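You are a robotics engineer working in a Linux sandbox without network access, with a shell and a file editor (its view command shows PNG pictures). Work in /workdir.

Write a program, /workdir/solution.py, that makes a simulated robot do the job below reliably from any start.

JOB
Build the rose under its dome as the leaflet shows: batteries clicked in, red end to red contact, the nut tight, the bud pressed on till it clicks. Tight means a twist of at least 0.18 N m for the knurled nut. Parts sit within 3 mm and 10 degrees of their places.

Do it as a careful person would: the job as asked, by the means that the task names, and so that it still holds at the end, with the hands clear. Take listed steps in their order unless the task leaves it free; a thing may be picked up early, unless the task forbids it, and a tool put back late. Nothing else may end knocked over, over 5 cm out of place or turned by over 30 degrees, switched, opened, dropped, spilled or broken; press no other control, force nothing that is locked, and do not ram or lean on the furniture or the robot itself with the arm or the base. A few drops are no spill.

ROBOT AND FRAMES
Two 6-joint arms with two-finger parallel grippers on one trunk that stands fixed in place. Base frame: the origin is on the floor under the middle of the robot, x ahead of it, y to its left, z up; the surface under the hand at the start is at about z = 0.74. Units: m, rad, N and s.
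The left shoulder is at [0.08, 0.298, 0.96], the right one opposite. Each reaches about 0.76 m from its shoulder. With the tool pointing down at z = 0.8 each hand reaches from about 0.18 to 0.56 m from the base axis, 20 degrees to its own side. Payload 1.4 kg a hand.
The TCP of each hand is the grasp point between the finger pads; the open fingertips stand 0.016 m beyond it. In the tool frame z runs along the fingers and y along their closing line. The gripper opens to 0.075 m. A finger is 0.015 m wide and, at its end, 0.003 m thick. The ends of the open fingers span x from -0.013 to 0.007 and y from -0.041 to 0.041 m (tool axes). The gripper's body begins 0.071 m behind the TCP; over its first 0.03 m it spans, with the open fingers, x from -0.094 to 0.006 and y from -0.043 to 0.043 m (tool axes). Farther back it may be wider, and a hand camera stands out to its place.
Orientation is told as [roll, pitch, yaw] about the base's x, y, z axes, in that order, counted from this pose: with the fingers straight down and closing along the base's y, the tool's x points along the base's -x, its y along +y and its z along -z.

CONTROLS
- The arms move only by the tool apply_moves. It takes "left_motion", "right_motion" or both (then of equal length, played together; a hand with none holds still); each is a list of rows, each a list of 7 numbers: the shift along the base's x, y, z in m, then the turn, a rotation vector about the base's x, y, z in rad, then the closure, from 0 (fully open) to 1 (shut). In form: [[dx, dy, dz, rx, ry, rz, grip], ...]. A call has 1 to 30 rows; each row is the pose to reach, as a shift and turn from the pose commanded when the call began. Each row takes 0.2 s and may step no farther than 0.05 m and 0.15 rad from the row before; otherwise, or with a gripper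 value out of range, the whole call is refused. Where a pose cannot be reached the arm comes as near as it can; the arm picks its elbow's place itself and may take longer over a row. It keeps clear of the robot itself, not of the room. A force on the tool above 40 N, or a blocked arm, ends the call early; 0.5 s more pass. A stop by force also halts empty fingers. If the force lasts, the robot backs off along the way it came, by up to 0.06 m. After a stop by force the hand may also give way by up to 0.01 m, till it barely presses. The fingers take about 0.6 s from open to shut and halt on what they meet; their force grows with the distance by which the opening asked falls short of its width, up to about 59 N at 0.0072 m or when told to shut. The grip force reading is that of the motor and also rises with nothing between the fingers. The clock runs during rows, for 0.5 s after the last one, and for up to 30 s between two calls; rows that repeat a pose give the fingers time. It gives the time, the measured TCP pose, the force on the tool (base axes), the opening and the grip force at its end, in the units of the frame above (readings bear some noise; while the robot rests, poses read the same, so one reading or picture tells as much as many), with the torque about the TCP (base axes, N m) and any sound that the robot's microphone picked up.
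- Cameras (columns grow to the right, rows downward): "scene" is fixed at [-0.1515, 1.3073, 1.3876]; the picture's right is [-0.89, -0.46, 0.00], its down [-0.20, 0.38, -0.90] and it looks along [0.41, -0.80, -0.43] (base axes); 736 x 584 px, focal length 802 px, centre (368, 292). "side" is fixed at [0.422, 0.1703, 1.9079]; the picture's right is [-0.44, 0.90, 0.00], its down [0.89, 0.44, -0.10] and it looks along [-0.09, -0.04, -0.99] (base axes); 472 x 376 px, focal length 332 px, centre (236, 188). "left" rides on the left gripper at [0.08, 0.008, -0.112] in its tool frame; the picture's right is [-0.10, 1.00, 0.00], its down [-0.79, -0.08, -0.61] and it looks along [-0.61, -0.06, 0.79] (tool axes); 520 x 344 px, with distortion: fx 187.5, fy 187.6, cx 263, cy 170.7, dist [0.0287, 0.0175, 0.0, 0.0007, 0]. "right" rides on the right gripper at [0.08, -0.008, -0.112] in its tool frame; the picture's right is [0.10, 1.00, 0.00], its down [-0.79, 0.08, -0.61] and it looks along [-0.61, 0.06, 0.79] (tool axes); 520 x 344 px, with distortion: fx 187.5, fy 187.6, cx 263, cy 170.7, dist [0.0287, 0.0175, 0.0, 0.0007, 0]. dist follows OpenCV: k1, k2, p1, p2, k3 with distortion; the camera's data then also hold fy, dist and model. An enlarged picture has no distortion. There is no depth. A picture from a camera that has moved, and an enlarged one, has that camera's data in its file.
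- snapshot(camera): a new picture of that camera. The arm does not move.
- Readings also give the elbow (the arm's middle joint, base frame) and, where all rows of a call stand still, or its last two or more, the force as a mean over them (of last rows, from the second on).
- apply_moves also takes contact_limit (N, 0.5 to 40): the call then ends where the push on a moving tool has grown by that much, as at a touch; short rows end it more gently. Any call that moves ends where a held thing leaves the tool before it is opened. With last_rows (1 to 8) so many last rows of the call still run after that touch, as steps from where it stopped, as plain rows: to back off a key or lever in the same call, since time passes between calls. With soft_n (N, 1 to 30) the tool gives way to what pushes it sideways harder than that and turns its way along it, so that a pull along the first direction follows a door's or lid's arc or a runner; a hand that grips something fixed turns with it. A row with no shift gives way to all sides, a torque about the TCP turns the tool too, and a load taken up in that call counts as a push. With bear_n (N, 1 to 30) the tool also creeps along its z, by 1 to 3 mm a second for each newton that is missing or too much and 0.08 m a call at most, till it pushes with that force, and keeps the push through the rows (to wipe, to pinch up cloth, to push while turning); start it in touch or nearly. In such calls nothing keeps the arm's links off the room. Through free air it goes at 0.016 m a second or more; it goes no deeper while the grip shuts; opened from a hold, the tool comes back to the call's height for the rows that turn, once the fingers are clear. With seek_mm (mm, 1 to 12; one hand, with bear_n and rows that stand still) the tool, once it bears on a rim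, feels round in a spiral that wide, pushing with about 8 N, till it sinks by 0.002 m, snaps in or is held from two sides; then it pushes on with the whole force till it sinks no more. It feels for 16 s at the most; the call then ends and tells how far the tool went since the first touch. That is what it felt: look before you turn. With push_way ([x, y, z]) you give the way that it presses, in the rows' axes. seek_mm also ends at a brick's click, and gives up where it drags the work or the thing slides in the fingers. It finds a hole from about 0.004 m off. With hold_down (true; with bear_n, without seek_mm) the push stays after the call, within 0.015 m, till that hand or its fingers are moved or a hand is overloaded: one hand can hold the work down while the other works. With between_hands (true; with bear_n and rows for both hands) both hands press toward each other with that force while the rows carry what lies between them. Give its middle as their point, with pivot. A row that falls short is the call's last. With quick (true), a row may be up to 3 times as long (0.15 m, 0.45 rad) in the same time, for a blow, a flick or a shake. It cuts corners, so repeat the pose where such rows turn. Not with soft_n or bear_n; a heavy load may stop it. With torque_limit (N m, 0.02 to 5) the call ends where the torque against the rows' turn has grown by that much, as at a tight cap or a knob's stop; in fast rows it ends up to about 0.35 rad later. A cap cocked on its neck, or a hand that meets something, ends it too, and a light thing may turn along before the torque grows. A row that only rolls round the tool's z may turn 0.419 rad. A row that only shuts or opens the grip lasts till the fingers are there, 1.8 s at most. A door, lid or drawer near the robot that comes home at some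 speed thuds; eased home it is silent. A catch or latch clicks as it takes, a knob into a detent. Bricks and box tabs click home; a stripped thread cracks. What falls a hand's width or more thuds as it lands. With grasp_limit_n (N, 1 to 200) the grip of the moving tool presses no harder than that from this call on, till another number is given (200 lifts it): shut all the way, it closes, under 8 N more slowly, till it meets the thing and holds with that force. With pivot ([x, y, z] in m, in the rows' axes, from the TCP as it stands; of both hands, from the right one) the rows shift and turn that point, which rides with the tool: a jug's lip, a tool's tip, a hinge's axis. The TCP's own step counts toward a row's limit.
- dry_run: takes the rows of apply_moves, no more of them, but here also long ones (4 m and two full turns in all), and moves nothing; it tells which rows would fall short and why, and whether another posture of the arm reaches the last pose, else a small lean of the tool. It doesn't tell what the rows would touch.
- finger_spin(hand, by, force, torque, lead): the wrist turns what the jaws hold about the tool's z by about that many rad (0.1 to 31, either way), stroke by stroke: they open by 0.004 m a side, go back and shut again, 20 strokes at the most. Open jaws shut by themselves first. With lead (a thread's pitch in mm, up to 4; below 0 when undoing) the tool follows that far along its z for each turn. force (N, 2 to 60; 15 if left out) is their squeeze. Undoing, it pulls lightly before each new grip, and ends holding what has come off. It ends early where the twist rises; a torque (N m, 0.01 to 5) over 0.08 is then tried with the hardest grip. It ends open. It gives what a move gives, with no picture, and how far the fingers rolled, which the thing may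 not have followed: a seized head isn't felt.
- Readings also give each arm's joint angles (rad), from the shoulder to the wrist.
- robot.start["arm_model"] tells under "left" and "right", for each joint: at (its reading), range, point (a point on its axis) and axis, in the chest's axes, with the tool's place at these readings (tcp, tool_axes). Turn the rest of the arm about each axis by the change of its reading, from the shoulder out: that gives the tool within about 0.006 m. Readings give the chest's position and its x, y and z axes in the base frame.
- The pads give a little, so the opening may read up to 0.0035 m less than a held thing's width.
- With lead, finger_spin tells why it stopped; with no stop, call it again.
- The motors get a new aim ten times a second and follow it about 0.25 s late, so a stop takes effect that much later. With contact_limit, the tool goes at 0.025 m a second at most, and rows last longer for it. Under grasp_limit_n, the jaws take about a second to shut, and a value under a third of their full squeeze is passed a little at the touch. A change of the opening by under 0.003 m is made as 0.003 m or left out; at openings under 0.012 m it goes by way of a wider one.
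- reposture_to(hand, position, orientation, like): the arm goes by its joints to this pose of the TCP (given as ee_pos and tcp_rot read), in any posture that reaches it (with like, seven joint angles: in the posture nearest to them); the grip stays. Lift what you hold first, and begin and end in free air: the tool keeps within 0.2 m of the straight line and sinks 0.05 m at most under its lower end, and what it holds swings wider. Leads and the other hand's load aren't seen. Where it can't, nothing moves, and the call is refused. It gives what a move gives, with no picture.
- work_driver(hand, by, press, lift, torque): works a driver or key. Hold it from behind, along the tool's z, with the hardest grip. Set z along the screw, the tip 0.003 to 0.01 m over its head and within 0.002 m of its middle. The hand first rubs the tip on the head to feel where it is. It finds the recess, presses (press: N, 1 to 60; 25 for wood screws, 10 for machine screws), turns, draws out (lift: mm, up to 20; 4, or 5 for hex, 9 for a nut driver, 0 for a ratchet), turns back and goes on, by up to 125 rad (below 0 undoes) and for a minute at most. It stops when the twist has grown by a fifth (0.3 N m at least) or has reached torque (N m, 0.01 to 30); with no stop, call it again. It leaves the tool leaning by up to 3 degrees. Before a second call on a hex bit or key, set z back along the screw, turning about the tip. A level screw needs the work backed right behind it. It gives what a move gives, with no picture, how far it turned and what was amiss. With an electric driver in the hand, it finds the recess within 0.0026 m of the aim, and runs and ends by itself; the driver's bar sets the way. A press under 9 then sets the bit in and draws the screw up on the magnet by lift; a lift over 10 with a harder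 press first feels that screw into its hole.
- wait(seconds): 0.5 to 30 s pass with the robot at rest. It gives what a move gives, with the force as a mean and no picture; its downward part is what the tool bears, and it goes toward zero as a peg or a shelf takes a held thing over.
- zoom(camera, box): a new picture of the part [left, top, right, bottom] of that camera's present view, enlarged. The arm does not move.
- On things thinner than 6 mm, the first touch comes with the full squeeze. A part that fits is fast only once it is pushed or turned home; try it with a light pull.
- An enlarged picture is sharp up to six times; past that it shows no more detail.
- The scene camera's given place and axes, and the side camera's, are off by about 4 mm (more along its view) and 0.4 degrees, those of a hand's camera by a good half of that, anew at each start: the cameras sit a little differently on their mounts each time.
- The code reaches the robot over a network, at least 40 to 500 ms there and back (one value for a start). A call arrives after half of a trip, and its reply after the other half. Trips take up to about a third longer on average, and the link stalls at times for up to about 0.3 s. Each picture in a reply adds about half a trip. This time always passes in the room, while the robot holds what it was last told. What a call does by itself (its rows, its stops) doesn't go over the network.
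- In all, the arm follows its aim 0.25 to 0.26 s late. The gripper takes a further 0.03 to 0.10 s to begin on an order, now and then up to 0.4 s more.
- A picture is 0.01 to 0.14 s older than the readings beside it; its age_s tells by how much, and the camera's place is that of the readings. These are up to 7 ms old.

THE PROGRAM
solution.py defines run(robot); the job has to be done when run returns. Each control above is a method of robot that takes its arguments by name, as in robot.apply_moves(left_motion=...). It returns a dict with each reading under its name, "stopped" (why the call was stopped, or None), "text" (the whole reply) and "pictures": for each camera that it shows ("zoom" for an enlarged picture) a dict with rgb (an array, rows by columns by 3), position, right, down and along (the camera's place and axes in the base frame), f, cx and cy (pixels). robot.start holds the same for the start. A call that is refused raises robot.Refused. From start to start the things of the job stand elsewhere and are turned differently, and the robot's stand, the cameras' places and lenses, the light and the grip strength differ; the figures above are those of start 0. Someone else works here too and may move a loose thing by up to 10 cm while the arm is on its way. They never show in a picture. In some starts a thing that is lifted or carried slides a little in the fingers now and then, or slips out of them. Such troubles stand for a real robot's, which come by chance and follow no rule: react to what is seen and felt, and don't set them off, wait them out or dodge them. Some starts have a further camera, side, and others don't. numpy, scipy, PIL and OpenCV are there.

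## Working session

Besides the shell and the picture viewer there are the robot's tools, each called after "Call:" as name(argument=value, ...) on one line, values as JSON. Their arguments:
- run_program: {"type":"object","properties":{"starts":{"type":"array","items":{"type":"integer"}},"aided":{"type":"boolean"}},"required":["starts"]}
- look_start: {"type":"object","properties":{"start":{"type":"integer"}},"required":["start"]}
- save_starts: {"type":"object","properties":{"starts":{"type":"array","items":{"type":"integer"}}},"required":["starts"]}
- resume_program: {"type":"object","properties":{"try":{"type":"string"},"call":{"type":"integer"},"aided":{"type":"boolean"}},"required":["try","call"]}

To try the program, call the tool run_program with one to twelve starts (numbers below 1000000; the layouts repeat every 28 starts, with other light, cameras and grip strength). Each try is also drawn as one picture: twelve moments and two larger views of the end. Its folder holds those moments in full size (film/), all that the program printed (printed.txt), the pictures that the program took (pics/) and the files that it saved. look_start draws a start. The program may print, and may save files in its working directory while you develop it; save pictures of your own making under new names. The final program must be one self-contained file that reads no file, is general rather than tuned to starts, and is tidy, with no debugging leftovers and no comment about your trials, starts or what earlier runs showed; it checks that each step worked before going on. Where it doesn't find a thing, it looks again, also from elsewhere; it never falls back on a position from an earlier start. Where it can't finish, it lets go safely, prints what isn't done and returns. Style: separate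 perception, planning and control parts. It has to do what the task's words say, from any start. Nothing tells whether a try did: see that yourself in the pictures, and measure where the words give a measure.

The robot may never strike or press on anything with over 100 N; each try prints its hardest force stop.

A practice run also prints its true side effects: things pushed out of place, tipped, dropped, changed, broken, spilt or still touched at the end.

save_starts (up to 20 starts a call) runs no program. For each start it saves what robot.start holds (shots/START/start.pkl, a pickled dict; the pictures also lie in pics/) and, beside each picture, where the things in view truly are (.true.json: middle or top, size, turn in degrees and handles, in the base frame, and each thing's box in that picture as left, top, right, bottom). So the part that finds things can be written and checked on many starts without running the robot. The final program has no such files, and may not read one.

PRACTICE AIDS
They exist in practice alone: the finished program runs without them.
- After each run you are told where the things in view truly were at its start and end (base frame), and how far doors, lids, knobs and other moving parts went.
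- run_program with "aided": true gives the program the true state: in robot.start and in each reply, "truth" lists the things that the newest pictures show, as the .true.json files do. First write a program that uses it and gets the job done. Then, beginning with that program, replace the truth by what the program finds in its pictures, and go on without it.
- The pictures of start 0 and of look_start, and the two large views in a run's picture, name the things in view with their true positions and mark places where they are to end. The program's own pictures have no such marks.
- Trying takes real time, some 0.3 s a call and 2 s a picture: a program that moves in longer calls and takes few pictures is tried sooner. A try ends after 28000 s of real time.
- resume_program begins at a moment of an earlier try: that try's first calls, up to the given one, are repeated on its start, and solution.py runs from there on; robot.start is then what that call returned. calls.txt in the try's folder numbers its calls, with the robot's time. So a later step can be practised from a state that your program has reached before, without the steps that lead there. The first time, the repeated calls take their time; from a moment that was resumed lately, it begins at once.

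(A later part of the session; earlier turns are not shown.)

View /workdir/tmp/a.jpg

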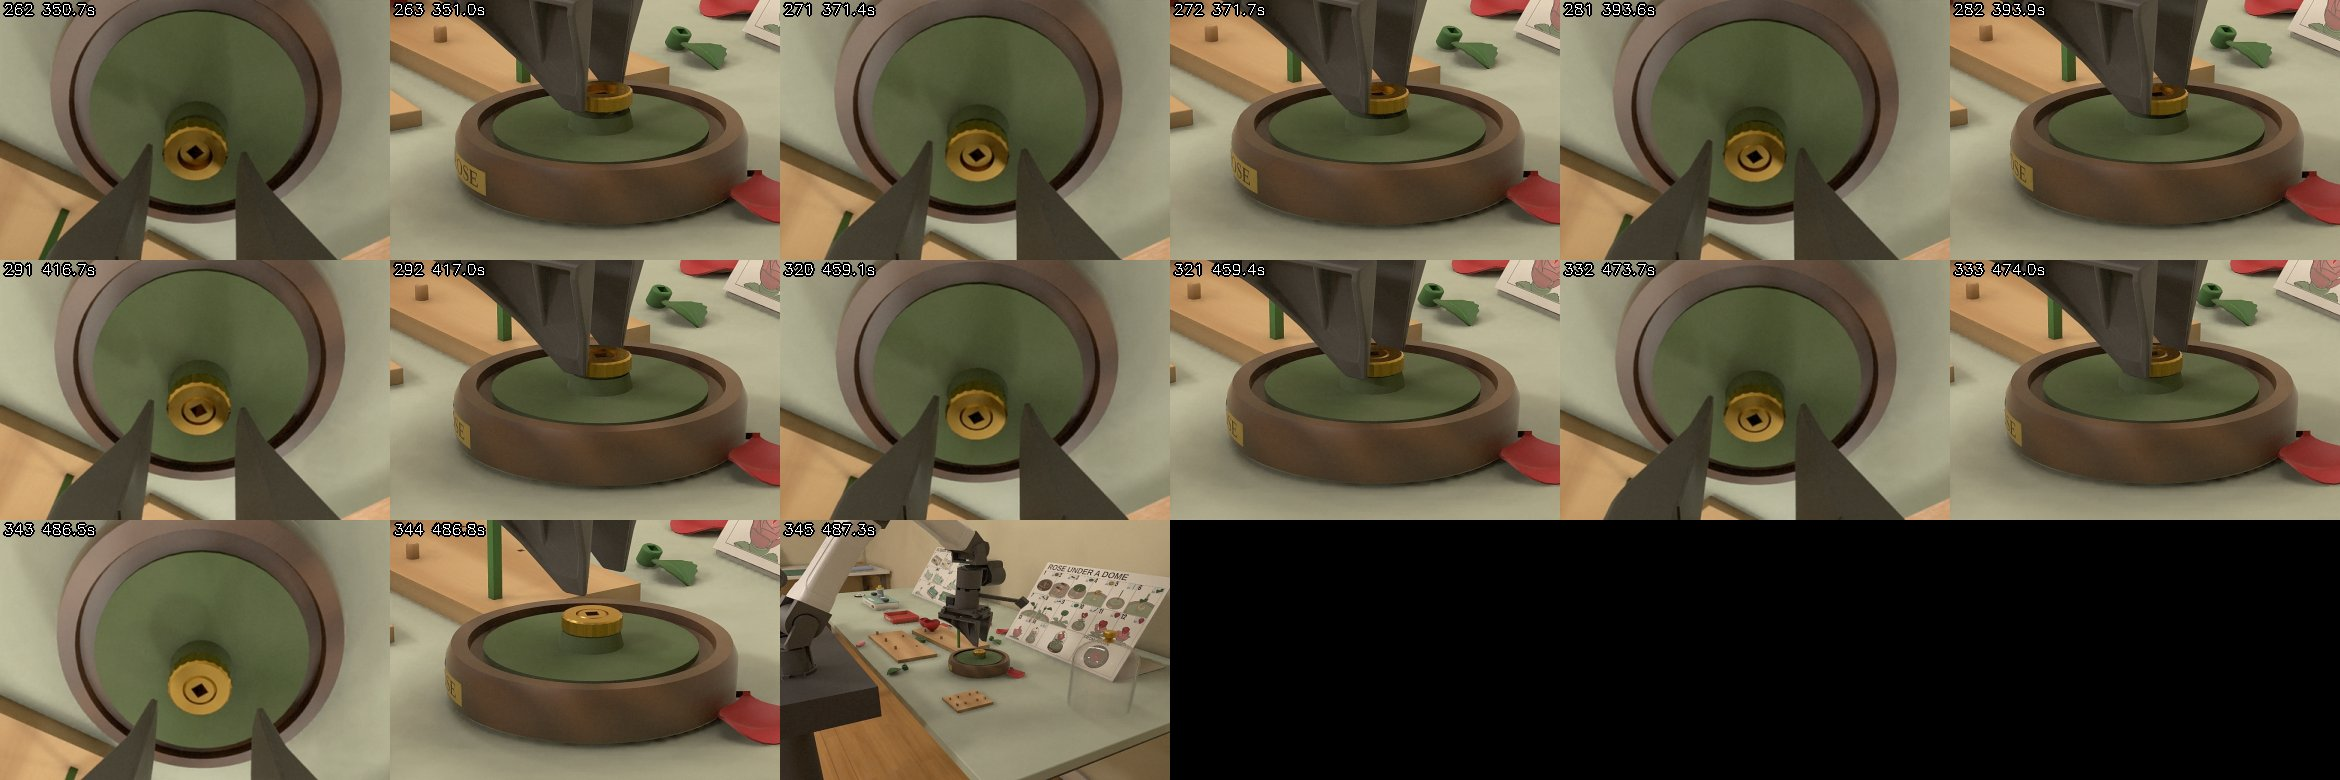

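```bash
cd /workdir && cat src/fitter.py src/skills.py | grep -v "^from\|^import"
```

```text
# ----------------------------------------------------------------------------
# Putting a held part in its seat.
# ----------------------------------------------------------------------------
SNAP_FORCES = (16, 21)


class Groping:
    """Where a hole may lie against where it was seen, given the places at which the part did not go in."""

    SPOTS = np.stack(np.meshgrid(*[np.linspace(-4, 4, 25)] * 2, [0]), -1).reshape(-1, 3) * MM

    def __init__(self, play):
        self.finds = lambda offsets: expit((play - np.linalg.norm(offsets, axis=-1)) / (0.25 * MM))
        self.chances = (1 + (self.SPOTS ** 2).sum(1) / (1.5 * MM) ** 2) ** -2.5

    def failed(self, offset):
        self.chances *= 1 - 0.85 * self.finds(self.SPOTS - offset * (1, 1, 0))

    def best(self):
        return self.SPOTS[(self.finds(self.SPOTS[:, None] - self.SPOTS) @ self.chances).argmax()]


def snap(rig, hand, goal, most_give):
    """Presses down at the goal until a click is heard, harder if need be and if the arm is stiff enough."""
    arm = rig.arms[hand]
    for force in SNAP_FORCES:
        if not rig.clicked and arm.model.give(arm.joints, force * UP) < most_give:
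            with suppress(Trouble):
                pressed = rig.press(hand, goal(), -force * UP)
                note("snap", force, pressed[:3, 3], rig.clicked, arm.model.give(arm.joints, force * UP))  # dev


def press_home(hands, thing, move):
    """Presses a part that lies on its seat home."""
    rig, sight, hand, arm, planned = hands.rig, hands.sight, move.hand, hands.arms[move.hand], thing.top
    opening = move.grasp.width and move.opening
    hands.reach(hand, arm.eased(shifted(move.tool, 0.025 * UP)), opening)
    hands.watch(hand, marks_on(thing))
    views = sight.pictures(hand, marks_on(thing), box(thing.top, thing.kind.mesh.radius + 0.015), 2)
    look = sight.anchor(views, {**neighbour_doubts(hands.bench, thing.holder, thing.middle), thing: loose(thing.kind, MM, 2 * DEG)})
    note("before press", look, thing)  # dev
    if look.agreement(thing) < POSSIBLE:
        raise Trouble(f"the {thing.kind.name} is not seen on its seat")
    goal = look.adopt().correction(arm) @ shifted(move.tool, thing.top - planned)
    rig.glide(hand, shifted(goal, 7 * MM * UP))
    rig.trim(hand, shifted(goal, 7 * MM * UP), FINGERTIP * UP, 1.2 * MM)
    rig.glide(hand, shifted(goal, -MM * UP))
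    note("on top", difference(arm.pose, goal))  # dev
    if opening:
        rig.shut(hand)
        note("shut", arm.width, difference(arm.pose, goal))  # dev
    snap(rig, hand, lambda: shifted(goal, min(0, arm.pose[2, 3] - goal[2, 3]) * UP), 1.6 * MOST_GIVE)
    thing.clicked = rig.clicked
    if thing.clicked:
        thing.local = inverse(thing.holder.place) @ thing.place
    hands.let_go(hand, thing, opening)


class Insertion:
    """One try at seating the part that a hand holds; offsets count from the seat, in the axes of what takes it."""

    def __init__(self, hands, thing, step, target, move):
        self.hands, self.rig, self.sight = hands, hands.rig, hands.sight
        self.thing, self.step, self.target, self.move = thing, step, target, move
        self.arm, self.hand = thing.holder, move.hand
        self.base = hands.bench.of(BASE)[0]
        self.seat = inverse(self.base.pose @ target.place) @ move.part
        self.socket, self.aside = target.pose, np.zeros(3)
        points = apply(move.part, thing.kind.mesh.points)
        self.foot = apply(inverse(move.part), points[points[:, 2] < points[:, 2].min() + MM].mean(0))

    @property
    def tip(self):
        return apply(self.thing.local, self.foot)

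    @property
    def offset(self):
        """Where the part's foot is against its seat."""
        return apply(inverse(self.socket) @ self.arm.pose, self.tip) - apply(self.seat, self.foot)

    def at_height(self, height):
        """The tool's pose with the part's foot so high over the seat; the part stays upright though its socket leans."""
        part = self.socket @ shifted(self.seat, self.aside + height * UP)
        foot = pose(apply(part, self.foot))
        upright = foot @ pose(matrix=rotation(np.cross(self.socket[:3, 2], UP))) @ inverse(foot) @ part
        return self.arm.eased(upright @ inverse(self.thing.local), self.tip)

    def pictures(self, seat):
        marks = marks_on(self.thing, 0.025)
        return self.sight.pictures(self.hand, marks, np.vstack([box(marks.mean(0), 0.03), marks, box(seat, 0.01)]), 2)

    def aim(self):
        """Looks at the part over its seat."""
        seat = apply(self.target.pose @ self.seat, self.foot)
        doubts = {**neighbour_doubts(self.hands.bench, self.target, seat), self.thing: loose(self.thing.kind, 1.5 * MM, 3 * DEG)}
        look = self.sight.locate(self.pictures(seat), self.thing, doubts, swung(self.thing))
        note("aim", look, self.thing, self.target, "all %.2f" % look.agreement(*list(doubts)[:-1]))  # dev
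        if look.agreement(self.thing) < POSSIBLE:
            raise Trouble(f"the {self.thing.kind.name} is not seen in the fingers")
        if look.misplaced(self.thing):
            raise Missing(self.base)
        look.adopt()
        self.socket = look.correction(self.arm) @ self.target.pose

    def hover(self):
        over = self.step.sighting
        self.rig.glide(self.hand, self.at_height(over))
        self.hands.watch(self.hand, marks_on(self.thing, 0.025))
        for _ in range(3):
            self.aim()
            note("hover", self.offset)  # dev
            if np.linalg.norm(self.offset[:2]) < 3 * MM and turn_angles(self.arm.pose, self.at_height(over)) < 4 * DEG:
                return
            self.rig.glide(self.hand, self.at_height(over))

    def enter(self):
        """Lowers the part until it is in the mouth."""
        step, groping = self.step, Groping(self.step.play)
        for attempt in range(10):
            self.aside = groping.best()
            over = self.at_height(step.mouth + 3 * MM)
            self.rig.glide(self.hand, over)
            self.rig.trim(self.hand, over, self.tip, max(0.8 * step.play, MM))
            start = self.offset
            self.rig.glide(self.hand, self.at_height(step.inside - 4 * MM), speed=0.06)
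            note("lowered", self.aside, start, self.offset, step.mouth)  # dev
            if self.offset[2] > step.inside:
                self.rig.press(self.hand, self.arm.pose, -5 * UP)
                note("pushed", self.offset, self.rig.clicked)  # dev
            if self.offset[2] < step.inside:
                self.aside = self.offset * (1, 1, 0)
                return
            groping.failed((start + self.aside) / 2)
            self.rig.glide(self.hand, self.at_height(step.sighting))
            self.aim()
        self.thing.misfits += ((self.hand, self.arm.pose),)
        raise Trouble(f"the {step.name} does not go in")

    def lower(self):
        self.rig.glide(self.hand, self.at_height(self.move.release - 2 * MM), speed=0.15)
        note("down", self.offset, self.move.release)  # dev
        if self.offset[2] > self.move.release + 2.5 * MM:
            self.rig.press(self.hand, self.arm.pose, -5 * UP)
            note("pushed", self.offset)  # dev

    def release(self):
        """Lets the part go; it stays as high as it is if its step has leeway for that."""
        self.thing.place, self.thing.clicked = self.target.place @ self.seat, self.step.clicks and self.rig.clicked
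        height = 0 if self.thing.clicked else np.clip(self.offset[2], 0, self.step.leeway)
        self.thing.put_on(self.target, self.target.pose @ shifted(self.seat, height * UP))
        self.hands.let_go(self.hand, self.thing, self.move.opening)

    def run(self):
        self.hands.reach(self.hand, self.at_height(self.step.entry))
        self.rig.clicked = False
        try:
            self.hover()
            self.enter()
            if self.step.clicks and self.move.release < 3 * MM:
                snap(self.rig, self.hand, lambda: self.at_height(self.offset[2]), MOST_GIVE)
            elif self.thing.kind is not NUT:
                self.lower()
        except Trouble:
            self.rig.glide(self.hand, self.at_height(self.step.entry))
            raise
        self.release()


class Covering(Insertion):
    """The dome hangs far below the fingers, must pass the rose, and is not centred by its groove."""

    def pictures(self, seat):
        marks = marks_on(self.thing)
        return self.sight.pictures(self.hand, marks, np.vstack([marks, box(seat, 0.08)[[0, 1, 3, 4]]]), 3)

    def steer(self, height):
        """Moves the dome to a height and makes up for its miss in the moves to come; tells how far aside it is."""
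        self.rig.glide(self.hand, self.at_height(height), speed=0.15)
        miss = self.offset - height * UP
        note("steer", height, self.aside, miss)  # dev
        self.aside -= 0.6 * np.clip(miss, -4 * MM, 4 * MM)
        return np.linalg.norm(miss[:2])

    def hover(self):
        self.hands.post(OTHER[self.hand], marks_on(self.base) + 0.06 * UP, [self.sight.eye("scene")])
        self.aim()
        for height in (self.step.entry - 8 * MM, 0.11, 0.07, 0.025):
            for _ in range(3):
                if self.steer(height) < 4.5 * MM:
                    break
        self.aim()

    def let_down(self, within):
        """Lets the dome down in short stages; tells whether it is then seen to hang so near the middle of its groove."""
        height, last = 15 * MM, 2 * MM
        for _ in range(10):
            aside = self.steer(height)
            if height < self.step.mouth and self.offset[2] > height + 2.8 * MM:
                return False
            if height == last and aside < within:
                self.aim()
                note("hangs", self.offset)  # dev
                if np.linalg.norm(self.offset[:2]) < within + 0.2 * MM and self.offset[2] < self.step.inside:
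                    return True
            elif aside < 2.4 * MM:
                height = max(last, height - 5.5 * MM)
        return False

    def enter(self):
        aside = self.aside
        for within in np.linspace(1.2, 2, 5) * MM:
            self.aside = aside.copy()
            if self.let_down(within):
                return
            self.rig.glide(self.hand, self.at_height(15 * MM), speed=0.15)
            self.aim()
        raise Trouble("the dome does not go into its groove")

    def lower(self):
        pass

# ----------------------------------------------------------------------------
# Picking up, handing over and setting down.
# ----------------------------------------------------------------------------
GRIP_FORCES = {LARGE_RING: 20, SMALL_RING: 20, PETAL: 40}
WEIGHTS = {DOME: 1.8}
DRAG_FORCE = 3
EMPTY = 0.4 * MM
LOOKOUTS = np.array(list(itertools.product((0.22, 0.36, 0.5), (-0.1, 0.08, 0.26, 0.44, 0.6), (0.98, 1.1))))


class Missing(Trouble):
    """A thing has to be looked for again."""

    def __init__(self, thing, why="is not where it was"):
        super().__init__(f"the {thing.kind.name} {why}")
        self.thing = thing


class Hands:
    """What the two hands do with one part at a time."""

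    def __init__(self, rig, sight, bench):
        self.rig, self.sight, self.bench, self.arms = rig, sight, bench, rig.arms
        self.grasp = None

    def load(self, hand):
        return next((thing for thing in self.bench.things if thing.holder is self.arms[hand]), None)

    def body(self, hand, joints=None, first=0):
        arm, load = self.arms[hand], self.load(hand)
        return arm_balls(arm.model, arm.joints if joints is None else joints, arm.width,
                         load and load_balls(load.kind, load.local), fine=False, first=first)

    def router(self, hand, opening=0.0):
        arm, load = self.arms[hand], self.load(hand)
        obstacles = Obstacles.of([thing.shape for thing in self.bench.things if thing is not load],
                                 self.body(OTHER[hand])[:, :3])
        return Router(arm.model, obstacles, max(arm.width, opening), load and load_balls(load.kind, load.local))

    def travel(self, hand, joints, opening=None):
        """Moves a hand to a posture, clear of everything; tells whether there was a way."""
        arm, load = self.arms[hand], self.load(hand)
        if abs(joints - arm.joints).max() < 0.06 and opening is None:
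            return True
        router = self.router(hand, opening or 0.0)
        if router.width > arm.width + 4 * MM and router.room(arm.joints) < 4 * MM:
            for higher in router.raised(arm.joints, 0.05):
                self.travel(hand, higher)
        path = router.route(arm.joints, joints)
        if path:
            self.rig.follow({hand: path}, 0.6 if load and load.kind is DOME else 1.0, opening)
            self.rig.regain(hand)
        return bool(path)

    def rise(self, hand, height=None):
        """Lifts a hand straight up: so far, or else until it is higher than anything on the bench."""
        arm = self.arms[hand]
        height = height or TABLE_HEIGHT + 0.22 - arm.pose[2, 3]
        router = self.router(hand)
        router.ends = [(arm.joints, router.room(arm.joints))]
        for higher in router.raised(arm.joints, height) if height > 0.01 else ():
            if router.clear(arm.joints, higher):
                self.rig.follow({hand: [higher]}, 0.7)

    def park(self, hand):
        """Takes a hand out of the way; the other one goes first if it has to."""
        if not (self.travel(hand, PARKED) or self.travel(OTHER[hand], PARKED) and self.travel(hand, PARKED)):
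            raise Trouble(f"no clear way for the {hand} arm")

    def reach(self, hand, tool, opening=None):
        """Brings a hand to a pose; the other one makes way if it is empty."""
        joints, other = self.arms[hand].model.solve(tool), OTHER[hand]
        if self.arms[hand].model.slack(joints) < -0.01:
            raise Trouble(f"the {hand} arm cannot reach there")
        crowded = not self.load(other) and Obstacles([self.body(other)[:, :3]]).room(self.body(hand, joints), 0.09) < 0.08
        if crowded or not self.travel(hand, joints, opening):
            if not self.load(other):
                self.park(other)
            if not self.travel(hand, joints, opening):
                raise Trouble(f"no clear way for the {hand} arm")

    def post(self, hand, marks, eyes, better_than=0.0):
        """Takes a hand's camera to where it adds most to the views of these marks from these places, if there is such a place."""
        arm = self.arms[hand]
        spots = LOOKOUTS * (1, arm.chain.side, 1)
        tools = np.array([pose(spot, frame(way, np.cross(UP, way))) @ turn(UP, roll)
                          for spot, way in zip(spots, marks.mean(0) - spots) for roll in (-0.9, 0, 0.9)])
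        postures = arm.model.solve(tools[strain(arm.model, tools, 0.12) < 1.3])
        router, other = self.router(hand), Obstacles([self.body(OTHER[hand])[:, :3]])
        merits = np.array([self.sight.worth_from(hand, joints, marks, eyes) - 0.12 * abs(joints - arm.joints) @ Router.WEIGHTS
                           for joints in postures])
        return any(other.room(self.body(hand, joints), 0.07) > 0.06 and router.room(joints) > Router.MARGIN - MM
                   and self.travel(hand, joints) for joints in postures[np.argsort(-merits)[:sum(merits > better_than)]])

    def watch(self, main, marks, wanted=0.45):
        """Posts the other hand's camera where it sees these marks from a second side, if no camera does."""
        best = self.sight.witnesses(main, marks)[0][1]
        if best < wanted:
            self.post(OTHER[main], marks, [self.sight.eye(main)], best)

    def held(self, thing):
        """The grasp by which a part is now held."""
        width = np.clip(self.grasp.width, thing.holder.width, thing.holder.width + 3.5 * MM)
        return Grasp(thing.kind, inverse(thing.local), width, places=self.grasp.places, passes=self.grasp.passes)

    def take(self, hand, thing, grasp):
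        """Shuts the fingers on a part; tells whether they found it."""
        arm = self.arms[hand]
        with suppress(Trouble):
            self.rig.shut(hand, GRIP_FORCES.get(thing.kind, 200) / (2 if thing.kind is PETAL and grasp.width > 0.02 else 1))
        note("shut", arm.width, self.rig.reply[hand + "_grip_force"])  # dev
        return arm.width > EMPTY and abs(arm.width - grasp.width) < (5 if grasp.places else 15) * MM

    def check_hold(self, thing):
        """Finds how the part sits in the fingers; tells whether it was seen there."""
        arm, points = thing.holder, box(thing.middle, thing.kind.mesh.radius + 5 * MM)
        if arm.width < EMPTY:
            thing.put_on(None, thing.pose)
            arm.weight = 0.0
            raise Missing(thing)
        for others in (1, 3):
            views = self.sight.pictures(arm.hand, marks_on(thing), points, others)
            look = self.sight.locate(views, thing, {thing: loose(thing.kind, 2 * MM)}, swung(thing))
            note("hold", look, thing)  # dev
            if look.agreement(thing) > POSSIBLE:
                return bool(look.adopt())
            self.watch(arm.hand, marks_on(thing), 1.0)
        return False

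    def close_in(self, hand, goal):
        """Brings the open fingers round a part; if they end up aside, they go back and come again."""
        arm, start, aim = self.arms[hand], self.arms[hand].pose, goal
        for tolerance in (2.2 * MM, 2.6 * MM, 3.2 * MM):
            self.rig.glide(hand, backed(aim, 0.02), aim)
            miss = apply(goal, FINGERTIP * UP) - apply(arm.pose, FINGERTIP * UP)
            note("at grasp", -miss, "elbow %.2f" % arm.joints[2])  # dev
            if np.linalg.norm(miss) < tolerance:
                return
            self.rig.glide(hand, backed(aim, 0.02))
            if np.linalg.norm(miss) > 7 * MM:
                break
            aim = shifted(aim, 0.5 * miss)
        self.rig.glide(hand, start)
        arm.command_known = False
        raise Trouble(f"something is in the way of the {hand} hand")

    def spot(self, hand, thing):
        """Finds a part that lies before this hand; gives the look."""
        views = self.sight.pictures(hand, marks_on(thing), box(thing.middle, thing.kind.mesh.radius + 8 * MM))
        doubts = {thing: loose(thing.kind, 2 * MM, 5 * DEG)}
        look = self.sight.locate(views, thing, doubts)
        note("before pick", look, thing)  # dev
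        if thing.kind is STEM and thing.pose[2, 2] < 0.7:
            reverse = look.links[thing].pose @ at(z=112, pitch=180)
            look = max(look, self.sight.examine(views, doubts, guesses={thing: reverse}), key=lambda look: look.agreement(thing))
            note("either way", look, thing)  # dev
        if look.agreement(thing) < POSSIBLE:
            raise Missing(thing)
        return look.ground(thing).adopt()

    def approach(self, thing, move):
        self.reach(move.hand, backed(move.tool, STANDOFF), move.opening)
        return self.spot(move.hand, thing)

    def pick(self, thing, move, look, height=LIFT):
        hand, arm = move.hand, self.arms[move.hand]
        if abs(arm.width - move.opening) > 2 * MM:
            self.rig.open_to(hand, move.opening)
        goal = look.correction(arm) @ move.tool
        self.close_in(hand, goal)
        miss = difference(arm.pose, goal)[:3] @ goal[:3, :3] * (1, 0, 1)
        if not self.take(hand, thing, move.grasp):
            self.let_go(hand, thing, move.opening)
            raise Trouble(f"the fingers missed the {thing.kind.name}")
        self.grasp, arm.weight, thing.failures = move.grasp, WEIGHTS.get(thing.kind, 0.0), ()
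        spin = inverse(move.part) @ thing.pose if thing.kind.symmetry else np.eye(4)
        thing.put_on(arm, arm.pose @ pose(-miss) @ inverse(move.grasp.settled) @ spin)
        self.rig.glide(hand, *self.lifts(arm, height))
        self.check_hold(thing)

    def drag(self, thing, move, look, shift):
        arm = self.arms[move.hand]
        goal = look.correction(arm) @ move.tool
        self.rig.glide(arm.hand, shifted(backed(goal, 0.01), 6 * MM * UP), goal)
        note("on it", difference(arm.pose, goal))  # dev
        self.rig.wipe(arm.hand, shifted(goal, shift), DRAG_FORCE)
        note("dragged", difference(arm.pose, shifted(goal, shift)))  # dev
        self.rig.glide(arm.hand, shifted(arm.pose, 0.012 * UP), shifted(backed(arm.pose, 0.03), 0.02 * UP))
        for share in (0.85, 0.4, 0):
            thing.pose = shifted(move.part, share * shift)
            with suppress(Missing):
                self.spot(arm.hand, thing)
                thing.failures = thing.failures if alike(thing.pose, move.part, 8 * MM, 0.3) else ()
                return
        raise Missing(thing)

    def lifts(self, arm, height):
        """The poses by which a part is lifted clear; it is drawn in if the arm is at full stretch."""
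        first = arm.eased(shifted(arm.pose, (height - LIFT / 2) * UP))
        inward = unit((arm.chain.foot - first[:3, 3]) * (1, 1, 0))
        tops = np.array([shifted(first, LIFT / 2 * (UP + inward * share)) for share in (0, 0.5, 1, 2)])
        return [first, *tops[arm.model.slack(arm.model.solve(tops)) > 0.02][:1]]

    def let_go(self, hand, thing, opening):
        """Opens the fingers and draws them back until they are clear of the part."""
        arm = self.arms[hand]
        self.rig.unload(hand)
        self.rig.open_to(hand, opening)
        part, back = Obstacles([surface(*thing.shape)]), backed(arm.pose, 0.02)
        for distance in (0.03, 0.045, 0.06, 0.08):
            if arm.model.slack(arm.model.solve(backed(arm.pose, distance))) > 0:
                back = backed(arm.pose, distance)
                if part.room(moved(back, hand_balls(0.0, False))) > 8 * MM:
                    break
        self.rig.glide(hand, back, speed=0.4)

    def hand_over(self, thing, move):
        giver, taker = thing.holder, self.arms[move.hand]
        self.reach(giver.hand, move.part @ inverse(thing.local))
        self.reach(taker.hand, backed(thing.pose @ move.grasp.pose, STANDOFF), move.opening)
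        points = box(thing.middle, thing.kind.mesh.radius + 8 * MM)
        look = self.sight.locate(self.sight.pictures(taker.hand, marks_on(thing), points, 2), thing,
                                 {thing: loose(thing.kind, 1.5 * MM, 4 * DEG)})
        note("before handover", look, thing)  # dev
        if look.agreement(thing) < POSSIBLE:
            raise Trouble(f"the {thing.kind.name} is not seen in the fingers")
        look.adopt()
        self.close_in(taker.hand, look.correction(taker) @ inverse(look.correction(giver)) @ thing.pose @ move.grasp.pose)
        if not self.take(taker.hand, thing, move.grasp):
            self.let_go(taker.hand, thing, move.opening)
            raise Trouble(f"the {taker.hand} hand missed the {thing.kind.name}")
        opening, self.grasp = self.grasp.width + 12 * MM, move.grasp
        thing.put_on(taker, taker.pose @ inverse(move.grasp.settled))
        self.let_go(giver.hand, thing, opening)
        self.check_hold(thing)

    def set_down(self, thing, move):
        arm = thing.holder
        goal = move.part @ inverse(thing.local)
        self.reach(arm.hand, shifted(goal, LIFT * UP))
        self.rig.glide(arm.hand, shifted(goal, -1.5 * MM * UP))
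        thing.put_on(None, move.part)
        thing.stages += (move.part,)
        self.let_go(arm.hand, thing, move.opening)
```

```bash
cd /workdir && cat src/control.py src/leaflet.py | grep -v "^from\|^import"
```

```text
# ----------------------------------------------------------------------------
# Rows for the arms, with their errors and their friction made up for.
# ----------------------------------------------------------------------------
FRICTION, FRICTION_BY_LOAD = np.array([[3.6, 1.5, 6.0, 4.3, 4.8, 4.5], [0, 1.15, 0, 0, 8.0, 0]]) * 1e-3
SAG, SAG_BY_LOAD = np.array([[-0.4, 0.8, -2.5, 1.8, 0, 0], [0, -0.28, 0, 0, -3.0, 0]]) * 1e-3
ROW_SHIFT, ROW_TURN, ROW_JOINT = 0.044, 0.13, 0.25
MOST_ROWS = 30
MOST_GIVE = 0.1
LEANS = np.array([np.eye(4)] + [turn(axis, angle * DEG) for angle in (0.5, 1, 2, 3, 4.5, 6, 8)
                                for axis in [UP, -UP, *[(np.cos(way), np.sin(way), 0) for way in np.arange(12) * 30 * DEG]]])


def note(*words):  # dev
    pass  # dev


class Trouble(Exception):
    """A step did not go as planned."""


class Stance:
    """How an arm stands at rest: its readings, how far they lag the command, and its opening.

    The scatter is what pictures have shown of its joints' errors beyond the model.
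    """

    scatter = np.zeros(6)

    def __init__(self, model, joints, lag, width):
        self.model, self.joints, self.lag, self.width = model, joints, lag, width

    @property
    def true_joints(self):
        return self.joints + self.scatter + self.model.joint_errors(self.joints, self.lag)

    @property
    def tool(self):
        return self.model.forward(self.true_joints)


class Arm:
    """What is known of one arm and what it was last told."""

    def __init__(self, model, reply):
        self.model, self.hand, self.chain = model, model.hand, model.chain
        self.command, self.command_known = read_tool(reply, self.hand), False
        self.closure, self.weight = 0.0, 0.0
        self.read(reply)

    def read(self, reply):
        self.reading = list(reply[self.hand + "_joint angles"])
        joints = read_joints(reply, self.hand)
        lag = self.chain.solve(self.command) - joints
        self.command_known &= abs(lag).max() < 0.07
        self.stance = Stance(self.model, joints, np.nan_to_num(lag), reply[self.hand + "_width"])

    @property
    def pose(self):
        return self.stance.tool

    @property
    def joints(self):
        return self.stance.true_joints

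    @property
    def width(self):
        return self.stance.width

    def opening(self, width):
        """Sets the opening for the rows to come."""
        self.closure = float(np.clip(1 - width / FULL_OPENING, 0, 1))

    def lags(self, joints, push):
        """How far the joints lag while the tool pushes with this force, and how much more as they move."""
        weight = self.model.weight_torques(joints)
        pushing = self.chain.jacobian(joints)[:3].T @ (push + self.weight * UP)
        return SAG + SAG_BY_LOAD * weight + pushing / JOINT_STIFFNESS, FRICTION + FRICTION_BY_LOAD * abs(weight - pushing)

    def commands(self, path, pushes=None):
        """Poses to command so that the true joints pass these angles in turn, with the tool pushing so."""
        before, poses = self.joints, []
        standing, friction = self.lags(before, np.zeros(3))
        drag = np.clip((self.stance.lag - standing) / friction, -1, 1)
        for joints, push in zip(path, np.broadcast_to(0.0 if pushes is None else pushes, (len(path), 3))):
            drag = np.clip(drag + (joints - before) / 0.002, -1, 1)
            standing, friction = self.lags(joints, push)
            lag = standing + drag * friction
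            readings = joints - self.model.joint_errors(joints - self.model.values[self.model.ZERO], lag)
            poses.append(self.chain.forward(readings + lag))
            before = joints
        return poses

    def paced(self, path, speed):
        """The joint angles for each row along a path from where the arm stands; speed 1 is the fastest."""
        corners = np.vstack([self.joints, path])
        parts = np.ceil(abs(np.diff(corners, axis=0)).max(1) / 0.03 + 1e-9).astype(int)
        dense = np.vstack([np.linspace(a, b, n, endpoint=False) for a, b, n in zip(corners, corners[1:], parts)]
                          + [corners[-1]])
        tools = self.chain.forward(dense)
        steps = np.max([np.linalg.norm(np.diff(tools[:, :3, 3], axis=0), axis=1) / ROW_SHIFT,
                        turn_angles(tools[1:], tools[:-1]) / ROW_TURN,
                        abs(np.diff(dense, axis=0)).max(1) / ROW_JOINT], 0)
        way = np.r_[0, np.cumsum(steps + 1e-9)] / speed
        shares = np.r_[0.5, np.ones(max(0, int(np.ceil(way[-1] - 1.5)))), 0.65, 0.3, 0.1]
        marks = np.cumsum(shares) / shares.sum() * way[-1]
        return np.column_stack([np.interp(marks, way, angles) for angles in dense.T])

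    def within_limits(self, poses):
        """These commands, with more put in where a row would be too long."""
        rows = [self.command]
        for goal in poses:
            step = difference(goal, rows[-1])
            parts = int(max(np.linalg.norm(step[:3]) / 0.049, np.linalg.norm(step[3:]) / 0.147)) + 1
            rows += [*between(rows[-1], goal, parts + 1)[1:-1], goal] if parts > 1 else [goal]
        return rows[1:]

    def eased(self, tool, pivot=FINGERTIP * UP):
        """The pose, leant about a point in its frame by as little as brings it within reach."""
        centre = pose(apply(tool, pivot))
        tools = centre @ LEANS @ inverse(centre) @ tool
        return tools[np.argmax(self.model.slack(self.model.solve(tools)) > 0.01)]

    def line(self, tools):
        """The joint angles on straight lines from where the tool is through these poses."""
        corners = [self.pose, *tools]
        path = self.model.solve(np.vstack([between(a, b, 9)[1:] for a, b in zip(corners, corners[1:])]))
        if self.model.slack(path).min() < -0.01:
            raise Trouble(f"the {self.hand} arm cannot reach there")
        return path


class Rig:
    """The robot's controls; clicked tells whether a click has been heard since it was last cleared."""

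    def __init__(self, robot, models):
        self.robot, self.reply = robot, robot.start
        self.arms = {hand: Arm(models[hand], robot.start) for hand in HANDS}
        self.clicked, self.time = False, 0.0

    def call(self, name, **arguments):
        try:
            self.reply = getattr(self.robot, name)(**arguments)
        except self.robot.Refused as refusal:
            raise Trouble(str(refusal))
        self.time = self.reply.get("t", self.time)
        self.clicked |= bool(re.search("snap|click", str(self.reply.get("heard"))))
        return self.reply

    def read(self, hands):
        for hand in hands:
            self.arms[hand].read(self.reply)

    def stances(self):
        return {hand: arm.stance for hand, arm in self.arms.items()}

    def play(self, poses, opening=None, **options):
        """Commands these poses for each hand, a row each; the fingers go to the opening once the hand is under way."""
        poses = {hand: self.arms[hand].within_limits(goals) for hand, goals in poses.items()}
        count = max(map(len, poses.values()))
        for first in range(0, count, MOST_ROWS):
            motions, ends = {}, {}
            for hand, row_poses in poses.items():
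                arm = self.arms[hand]
                rows = motions[hand + "_motion"] = []
                for row in range(first, min(count, first + MOST_ROWS)):
                    ends[hand] = row_poses[min(row, len(row_poses) - 1)]
                    if opening is not None and row == min(4, count // 2):
                        arm.opening(opening)
                    rows.append([*map(float, difference(ends[hand], arm.command)), arm.closure])
            reply = self.call("apply_moves", **motions, **options)
            stopped = reply["stopped"] or "; ".join(re.findall(".*out of reach.*", reply["text"]))
            if stopped:
                for hand, arm in self.arms.items():
                    arm.command, arm.command_known = read_tool(self.reply, hand), False
                self.read(HANDS)
                raise Trouble(stopped)
            for hand in poses:
                self.arms[hand].command = ends[hand]
            self.read(poses)

    def regain(self, hand):
        """Makes the commanded pose known again; only in free air."""
        arm = self.arms[hand]
        if not arm.command_known:
            angles = Rotation.from_matrix(arm.command[:3, :3] @ TOOL_DOWN).as_euler("xyz")
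            before = arm.pose  # dev
            with suppress(Trouble):
                self.call("reposture_to", hand=hand, position=arm.command[:3, 3].tolist(), orientation=angles.tolist(),
                          like=arm.reading)
                arm.command_known = True
            self.read([hand])
            note("regain", hand, difference(arm.pose, before), arm.command_known)  # dev

    def follow(self, paths, speed=1.0, opening=None):
        """Moves the hands along paths of true joint angles."""
        self.play({hand: self.arms[hand].commands(self.arms[hand].paced(path, speed)) for hand, path in paths.items()}, opening)

    def glide(self, hand, *tools, speed=0.3):
        """Moves the tool in straight lines through these poses."""
        self.follow({hand: self.arms[hand].line(tools)}, speed)

    def trim(self, hand, goal, point, within):
        """Corrects the tool until this point in its frame lies where it would at the goal."""
        arm, aim = self.arms[hand], goal
        for _ in range(3):
            miss = apply(goal, point) - apply(arm.pose, point)
            if np.linalg.norm(miss * (1, 1, 0.5)) < within:
                return
            self.glide(hand, aim)
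            aim = shifted(aim, 0.6 * (apply(goal, point) - apply(arm.pose, point)))

    def press(self, hand, goal, force):
        """Goes to a pose, pushes there with this force and eases off; gives the tool's pose at the height of the push."""
        arm = self.arms[hand]
        joints, rows = arm.line([goal])[-1], int(np.linalg.norm(force) / 4) + 2
        ramp = np.r_[np.linspace(0, 1, rows + 1)[1:], 1][:, None] * force
        self.play({hand: arm.commands(np.r_[np.linspace(arm.joints, joints, rows + 1)[1:], [joints]], ramp)})
        pressed = arm.pose
        self.play({hand: arm.commands([arm.joints] * (rows // 2), np.linspace(force, 0 * force, rows // 2 + 1)[1:])})
        return pressed

    def wipe(self, hand, goal, force):
        """Presses down where the tool is, moves to the goal against the friction, and eases off."""
        arm = self.arms[hand]
        path = arm.paced(arm.line([goal]), 0.2)
        push = force * (0.4 * unit(goal[:3, 3] - arm.pose[:3, 3]) - UP)
        pushes = [*np.linspace(0 * UP, -force * UP, 3), *[push] * len(path), -force * UP, 0 * UP]
        self.play({hand: arm.commands([*[arm.joints] * 3, *path, *path[[-1, -1]]], np.array(pushes))})

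    def unload(self, hand):
        """Stops making up for the weight of what the hand has set down."""
        arm = self.arms[hand]
        if arm.weight:
            self.play({hand: arm.commands([arm.joints] * 2, [arm.weight / 2 * -UP, arm.weight * -UP])})
            arm.weight = 0.0

    def open_to(self, hand, width):
        self.play({hand: [self.arms[hand].command]}, width)

    def shut(self, hand, force=200):
        self.arms[hand].closure = 1.0
        self.play({hand: [self.arms[hand].command]}, grasp_limit_n=force)

# ----------------------------------------------------------------------------
# The steps of the leaflet.
# ----------------------------------------------------------------------------


class Step:
    """A part's seat in the base's frame and the kind of part that takes it. Lengths are given in millimetres.

    Heights count from the seat: at the mouth the part first meets what takes it, below inside it is surely in,
    and at each of the releases it may be let go. It finds its way in from as far aside as the play,
    and may at first stay as much higher as the leeway.
    It comes straight down from the entry; at the sighting height, what takes it can be seen past it.
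    A part that clicks is pushed home in the grip if it can be, and else let go and pressed.
    """

    def __init__(self, name, kind, seat, target, mouth, inside, play, releases=(0,)):
        self.name, self.kind, self.seat, self.target = name, kind, seat, target
        self.mouth, self.inside, self.play, self.releases = mouth * MM, inside * MM, play * MM, np.array(releases) * MM
        self.entry = max(self.mouth + 20 * MM, 50 * MM - seat[2, 3])
        self.sighting = self.mouth + (19 if kind in (SMALL_RING, BUD) else 6) * MM
        self.leeway = {NUT: 5, BATTERY: 6, BUD: 2}.get(kind, 0) * MM
        self.tolerance = (2.3 if kind is DOME else 3.5) * MM
        self.clicks = kind in (BATTERY, BUD)


STEM_TOP = 142


def on_stem(name, kind, height, yaw=0):
    mouth = STEM_TOP - height
    return Step(name, kind, at(z=height, yaw=yaw), STEM, mouth, mouth - 10, 1.4, np.linspace(0, mouth - 20, 4))


STEPS = [
    Step("front battery", BATTERY, at(0, -BATTERY_SIDE, BATTERY_HEIGHT, pitch=90), BASE, 12, 8, 1.5, (0, 6)),
    Step("back battery", BATTERY, at(0, BATTERY_SIDE, BATTERY_HEIGHT, pitch=90), BASE, 12, 8, 1.5, (0, 6)),
    Step("cover", COVER, at(z=30), BASE, 24, 20, 1.4, (0, 8)),
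    Step("nut", NUT, at(z=44.6), BASE, 9.4, 7.4, 1.2),
    Step("stem", STEM, at(z=30), BASE, 24, 20, 0.8),
    on_stem("front leaf", LEAF, 54, -90),
    on_stem("left leaf", LEAF, 68, 180),
    on_stem("right leaf", LEAF, 82),
    on_stem("calyx", CALYX, 96),
    *[Step(f"{side} petal", PETAL, at(yaw=90 * quarter) @ at(PETAL_CIRCLE, 0, 115), CALYX, 12, 8, 1.0)
      for quarter, side in enumerate(("right", "back", "left", "front"))],
    Step("large ring", LARGE_RING, at(z=115), STEM, 27, 21, 2.5, (8, 13)),
    Step("small ring", SMALL_RING, at(z=125), STEM, 17, 13, 2.5, (9, 11)),
    Step("bud", BUD, at(z=137), STEM, 5, 3, 1.5, (0, 2)),
    Step("dome", DOME, at(z=30), BASE, 6, 4, 3),
]
STEPS[-1].entry = 157 * MM
IN_ANY_ORDER = (BATTERY, PETAL)
```

```bash
cd /workdir && cat dev/summary.sh; cat runs/045_start93/printed.txt | cut -c1-200; grep -n "TROUBLE" runs/045_start93/notes.txt | cut -c1-200; awk '/PLAN stem/,/PLAN front leaf/' runs/045_start93/notes.txt | cut -c1-190 | head -90
```

```text
#!/bin/bash
# per run: troubles and counts
for d in /workdir/runs/$1_*; do echo "$(basename $d): $(grep -c lowered $d/notes.txt) lowerings, $(grep -c 'at grasp' $d/notes.txt) approaches, $(grep -c 'before handover' $d/notes.txt) handovers, $(grep -c ' stage ' $d/notes.txt) stagings, $(grep -c ' moved ' $d/notes.txt) moved, dome $(grep -A1 ' raw ' $d/notes.txt | grep 'CHECK dome' | tail -1 | sed 's/.*\] \[/[/')"; grep TROUBLE $d/notes.txt | cut -c1-90 | uniq -f1 -c | sed 's/ *//' | tr '\n' '|'; echo; done
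stem: the stem does not go in
stem: the stem does not go in
stem: the stem does not go in
right leaf: stopped in row 4 (left hand): the arm was blocked; the commanded pose is now the measured one
The rose stands under its dome.
162:[415] TROUBLE the stem does not go in
197:[503] TROUBLE the stem does not go in
232:[594] TROUBLE the stem does not go in
291:[714] TROUBLE stopped in row 4 (left hand): the arm was blocked; the commanded pose is now the measured one
[317] PLAN stem right 0.2 31.0 w 6.0 None
[319] regain right [0.4 -1.5 -0.2 0deg] True
[321] before pick stem 0.91 d[0.7 2.1 0.8 3deg] ri/sc
[322] at grasp [ 0.3 -2.5 -0.2] elbow 1.62
[324] at grasp [ 0. -0.8 0.3] elbow 1.62
[325] shut 5.0 57.4
[328] hold stem 0.90 d[-1.8 -0.4 -1.4 3deg] ri/sc
[328] seat 0.1 33.7 0.0
[332] aim stem 0.89 d[-1.1 0.1 -0.2 2deg] base 0.75 d[0.5 1.8 0.0 0deg] all 0.82 ri/sc
[332] hover [-1.6 6.2 29.6]
[335] aim stem 0.88 d[0.1 -0.0 -0.2 0deg] base 0.72 d[-0.0 1.1 0.0 1deg] all 0.82 ri/sc
[335] hover [ 0.1 2.1 29.9]
[338] lowered [0. 0. 0.] [-0.4 0.3 26.9] [-1.6 -3.1 25.2] 24.0
[340] pushed [-1.6 -3.6 25.5] False
[343] aim stem 0.88 d[-0.1 0.0 0.2 0deg] base 0.73 d[-0.0 -0.6 0.0 1deg] all 0.82 ri/sc
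[347] lowered [ 0.3 -0.3 0. ] [ 0.6 -0.6 27.3] [-0.5 -2.3 25.4] 24.0
[349] pushed [-0.7 -1.8 25.6] False
[352] aim stem 0.89 d[-0.2 0.0 0.2 0deg] base 0.73 d[0.5 1.4 -0.1 1deg] all 0.82 ri/sc
[354] lowered [0. 0.7 0. ] [-0.4 1.1 28.4] [-2.1 -2.8 25.7] 24.0
[356] pushed [-1.2 -3.3 25.9] False
[359] aim stem 0.89 d[0.2 -0.0 -0.2 0deg] base 0.78 d[0.1 0.7 -0.0 0deg] all 0.83 ri/sc
[361] lowered [-0.7 -0.7 0. ] [-1.2 -0.7 28.2] [-3.1 -2.9 25.4] 24.0
[363] pushed [-2. -3.1 25.6] False
[366] aim stem 0.89 d[-0.0 -0.0 0.0 0deg] base 0.74 d[-0.0 0.1 -0.0 0deg] all 0.81 ri/sc
[371] lowered [1. 0.3 0. ] [-1.2 0.3 25.6] [-2.9 -1.4 25.7] 24.0
[373] pushed [-2.3 -1.2 25.2] False
[376] aim stem 0.89 d[0.0 -0.0 -0.1 0deg] base 0.73 d[0.2 0.3 -0.0 1deg] all 0.81 ri/sc
[378] lowered [1.3 0.3 0. ] [ 1. 0.7 27.7] [-1.5 -4.2 26. ] 24.0
[380] pushed [-0.5 -4.4 26. ] False
[383] aim stem 0.88 d[0.9 0.0 0.7 1deg] base 0.74 d[-0.4 -0.7 0.0 1deg] all 0.79 ri/sc
[385] lowered [ 0.3 -1.3 0. ] [ 0.2 -0.7 28. ] [-0.3 -0.4 24.7] 24.0
[387] pushed [-0.1 -1.9 24.3] False
[390] aim stem 0.88 d[-0.6 -0.1 -0.9 1deg] base 0.77 d[0.1 0.0 0.0 1deg] all 0.80 ri/sc
[394] lowered [-1.3 0.7 0. ] [-2. 0.8 27.3] [-4.2 -1.3 25.1] 24.0
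[396] pushed [-3. -1.2 25.4] False
[399] aim stem 0.89 d[-0.0 -0.0 -0.1 0deg] base 0.73 d[0.2 0.1 0.0 1deg] all 0.79 ri/sc
[402] lowered [0.3 1.7 0. ] [ 0.9 2.3 27.3] [-1.2 -1.3 25.4] 24.0
[404] pushed [-0.9 -3.1 25.9] False
[407] aim stem 0.88 d[0.1 0.0 -0.2 0deg] base 0.74 d[-0.1 -0.6 0.0 1deg] all 0.77 ri/sc
[409] lowered [ 1.7 -0.7 0. ] [ 2.4 -0.9 27.8] [ 0.1 -1.3 25.7] 24.0
[411] pushed [ 0.4 -3. 25.9] False
[414] aim stem 0.89 d[0.0 -0.0 0.0 0deg] base 0.73 d[0.0 0.5 0.0 1deg] all 0.76 ri/sc
[415] TROUBLE the stem does not go in
[418] hold stem 0.90 d[0.6 -0.0 0.8 1deg] ri/sc
[419] seat 2.1 33.9 0.0
[423] aim stem 0.88 d[-0.3 -0.0 -1.1 1deg] base 0.78 d[-0.1 -1.0 0.1 1deg] all 0.74 ri/sc
[423] hover [-0.3 1.4 31.1]
[426] lowered [0. 0. 0.] [-0.2 0.8 26. ] [-0.4 -2.9 25.1] 24.0
[428] pushed [-0.6 -2.6 25.9] False
[431] aim stem 0.88 d[0.6 -0.1 -1.0 0deg] base 0.76 d[-0.2 0.1 0.1 1deg] all 0.69 ri/sc
[434] lowered [ 0. -0.3 0. ] [ 0.4 -0. 27.8] [-0.7 -1.4 26.4] 24.0
[436] pushed [-0.5 -1.2 26.4] False
[439] aim stem 0.88 d[-0.2 0.1 0.4 0deg] base 0.74 d[0.1 0.3 0.0 1deg] all 0.72 ri/sc
[443] lowered [-0.3 -0.7 0. ] [-0.4 -1.4 27.4] [-2.4 -1.8 26.3] 24.0
[445] pushed [-1.9 -2.3 26.2] False
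[448] aim stem 0.89 d[-0.5 0.1 0.6 0deg] base 0.78 d[0.2 0.3 0.0 0deg] all 0.75 ri/sc
[450] lowered [1. 0.3 0. ] [ 1.4 -0. 27.7] [-1.5 -0.1 25.4] 24.0
[452] pushed [-0.7 -0.6 25.7] False
[455] aim stem 0.88 d[0.0 0.0 0.1 0deg] base 0.75 d[0.0 -0.1 0.0 1deg] all 0.76 ri/sc
[458] lowered [-1. 0.3 0. ] [-0.7 0.8 26.9] [-3. -2.1 25.7] 24.0
[460] pushed [-2.7 -2.5 25.7] False
[463] aim stem 0.89 d[0.0 -0.0 -0.2 0deg] base 0.74 d[0.0 0.1 0.0 1deg] all 0.75 ri/sc
[465] lowered [0.3 1.3 0. ] [ 0.3 1.4 27.7] [-1.9 -0.9 25.6] 24.0
[467] pushed [-1.6 -1.8 25.6] False
[470] aim stem 0.89 d[-0.1 -0.0 0.2 1deg] base 0.77 d[0.0 0.2 0.0 1deg] all 0.77 ri/sc
[474] lowered [ 0.7 -1. 0. ] [ 1.6 -1.1 26.5] [ 0.6 -1. 25.4] 24.0
[476] pushed [ 1.5 -2. 25.8] False
[479] aim stem 0.89 d[-0.0 0.0 0.1 0deg] base 0.77 d[0.1 0.1 0.0 1deg] all 0.76 ri/sc
[482] lowered [-1.3 -0.3 0. ] [-1.5 0.1 27.3] [-3.1 -3.2 25.4] 24.0
[484] pushed [-2.6 -3.4 25.2] False
[487] aim stem 0.88 d[-0.1 -0.0 0.1 0deg] base 0.79 d[0.1 0.6 -0.0 0deg] all 0.79 ri/sc
[490] lowered [-0.3 -1.3 0. ] [ 0.1 -1.2 27.1] [-2.1 -4.4 25.6] 24.0
[492] pushed [-2.2 -3.2 25.6] False
[495] aim stem 0.88 d[-0.1 0.0 0.2 0deg] base 0.77 d[-0.0 -0.5 -0.0 1deg] all 0.79 ri/sc
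[497] lowered [1.3 1. 0. ] [ 1. 1.1 28.7] [ 0.5 -1.1 25.8] 24.0
[499] pushed [ 1.8 -2.5 25.7] False
[502] aim stem 0.86 d[0.7 0.0 0.4 1deg] base 0.76 d[-0.3 -0.2 0.0 1deg] all 0.73 ri/sc
[503] TROUBLE the stem does not go in
[506] hold stem 0.88 d[0.3 -0.1 0.0 1deg] ri/sc
[507] seat 4.1 33.8 0.0
[511] aim stem 0.85 d[-0.5 0.1 -0.9 1deg] base 0.75 d[0.1 -0.1 0.0 1deg] all 0.74 ri/sc
[511] hover [-0.9 2.8 31.5]
[513] lowered [0. 0. 0.] [-0.2 -0.3 28.5] [-2.3 -0.8 25.5] 24.0
[515] pushed [-1.2 -4.3 25.6] False
[518] aim stem 0.87 d[0.2 -0.0 -0.6 0deg] base 0.77 d[-0.3 -1.1 0.1 1deg] all 0.63 ri/sc
[521] lowered [0.3 0.3 0. ] [ 0.2 0.8 27.9] [-1.1 -1.4 25.2] 24.0
[523] pushed [-0.1 -2.8 25. ] False
[526] aim stem 0.87 d[0.2 -0.0 -0.2 0deg] base 0.76 d[-0.1 0.3 0.1 1deg] all 0.71 ri/sc
[528] lowered [ 0. -0.7 0. ] [-0.2 -0.1 27.8] [-0.9 -0.5 26. ] 24.0
[530] pushed [ 0. -1.2 25.7] False
```

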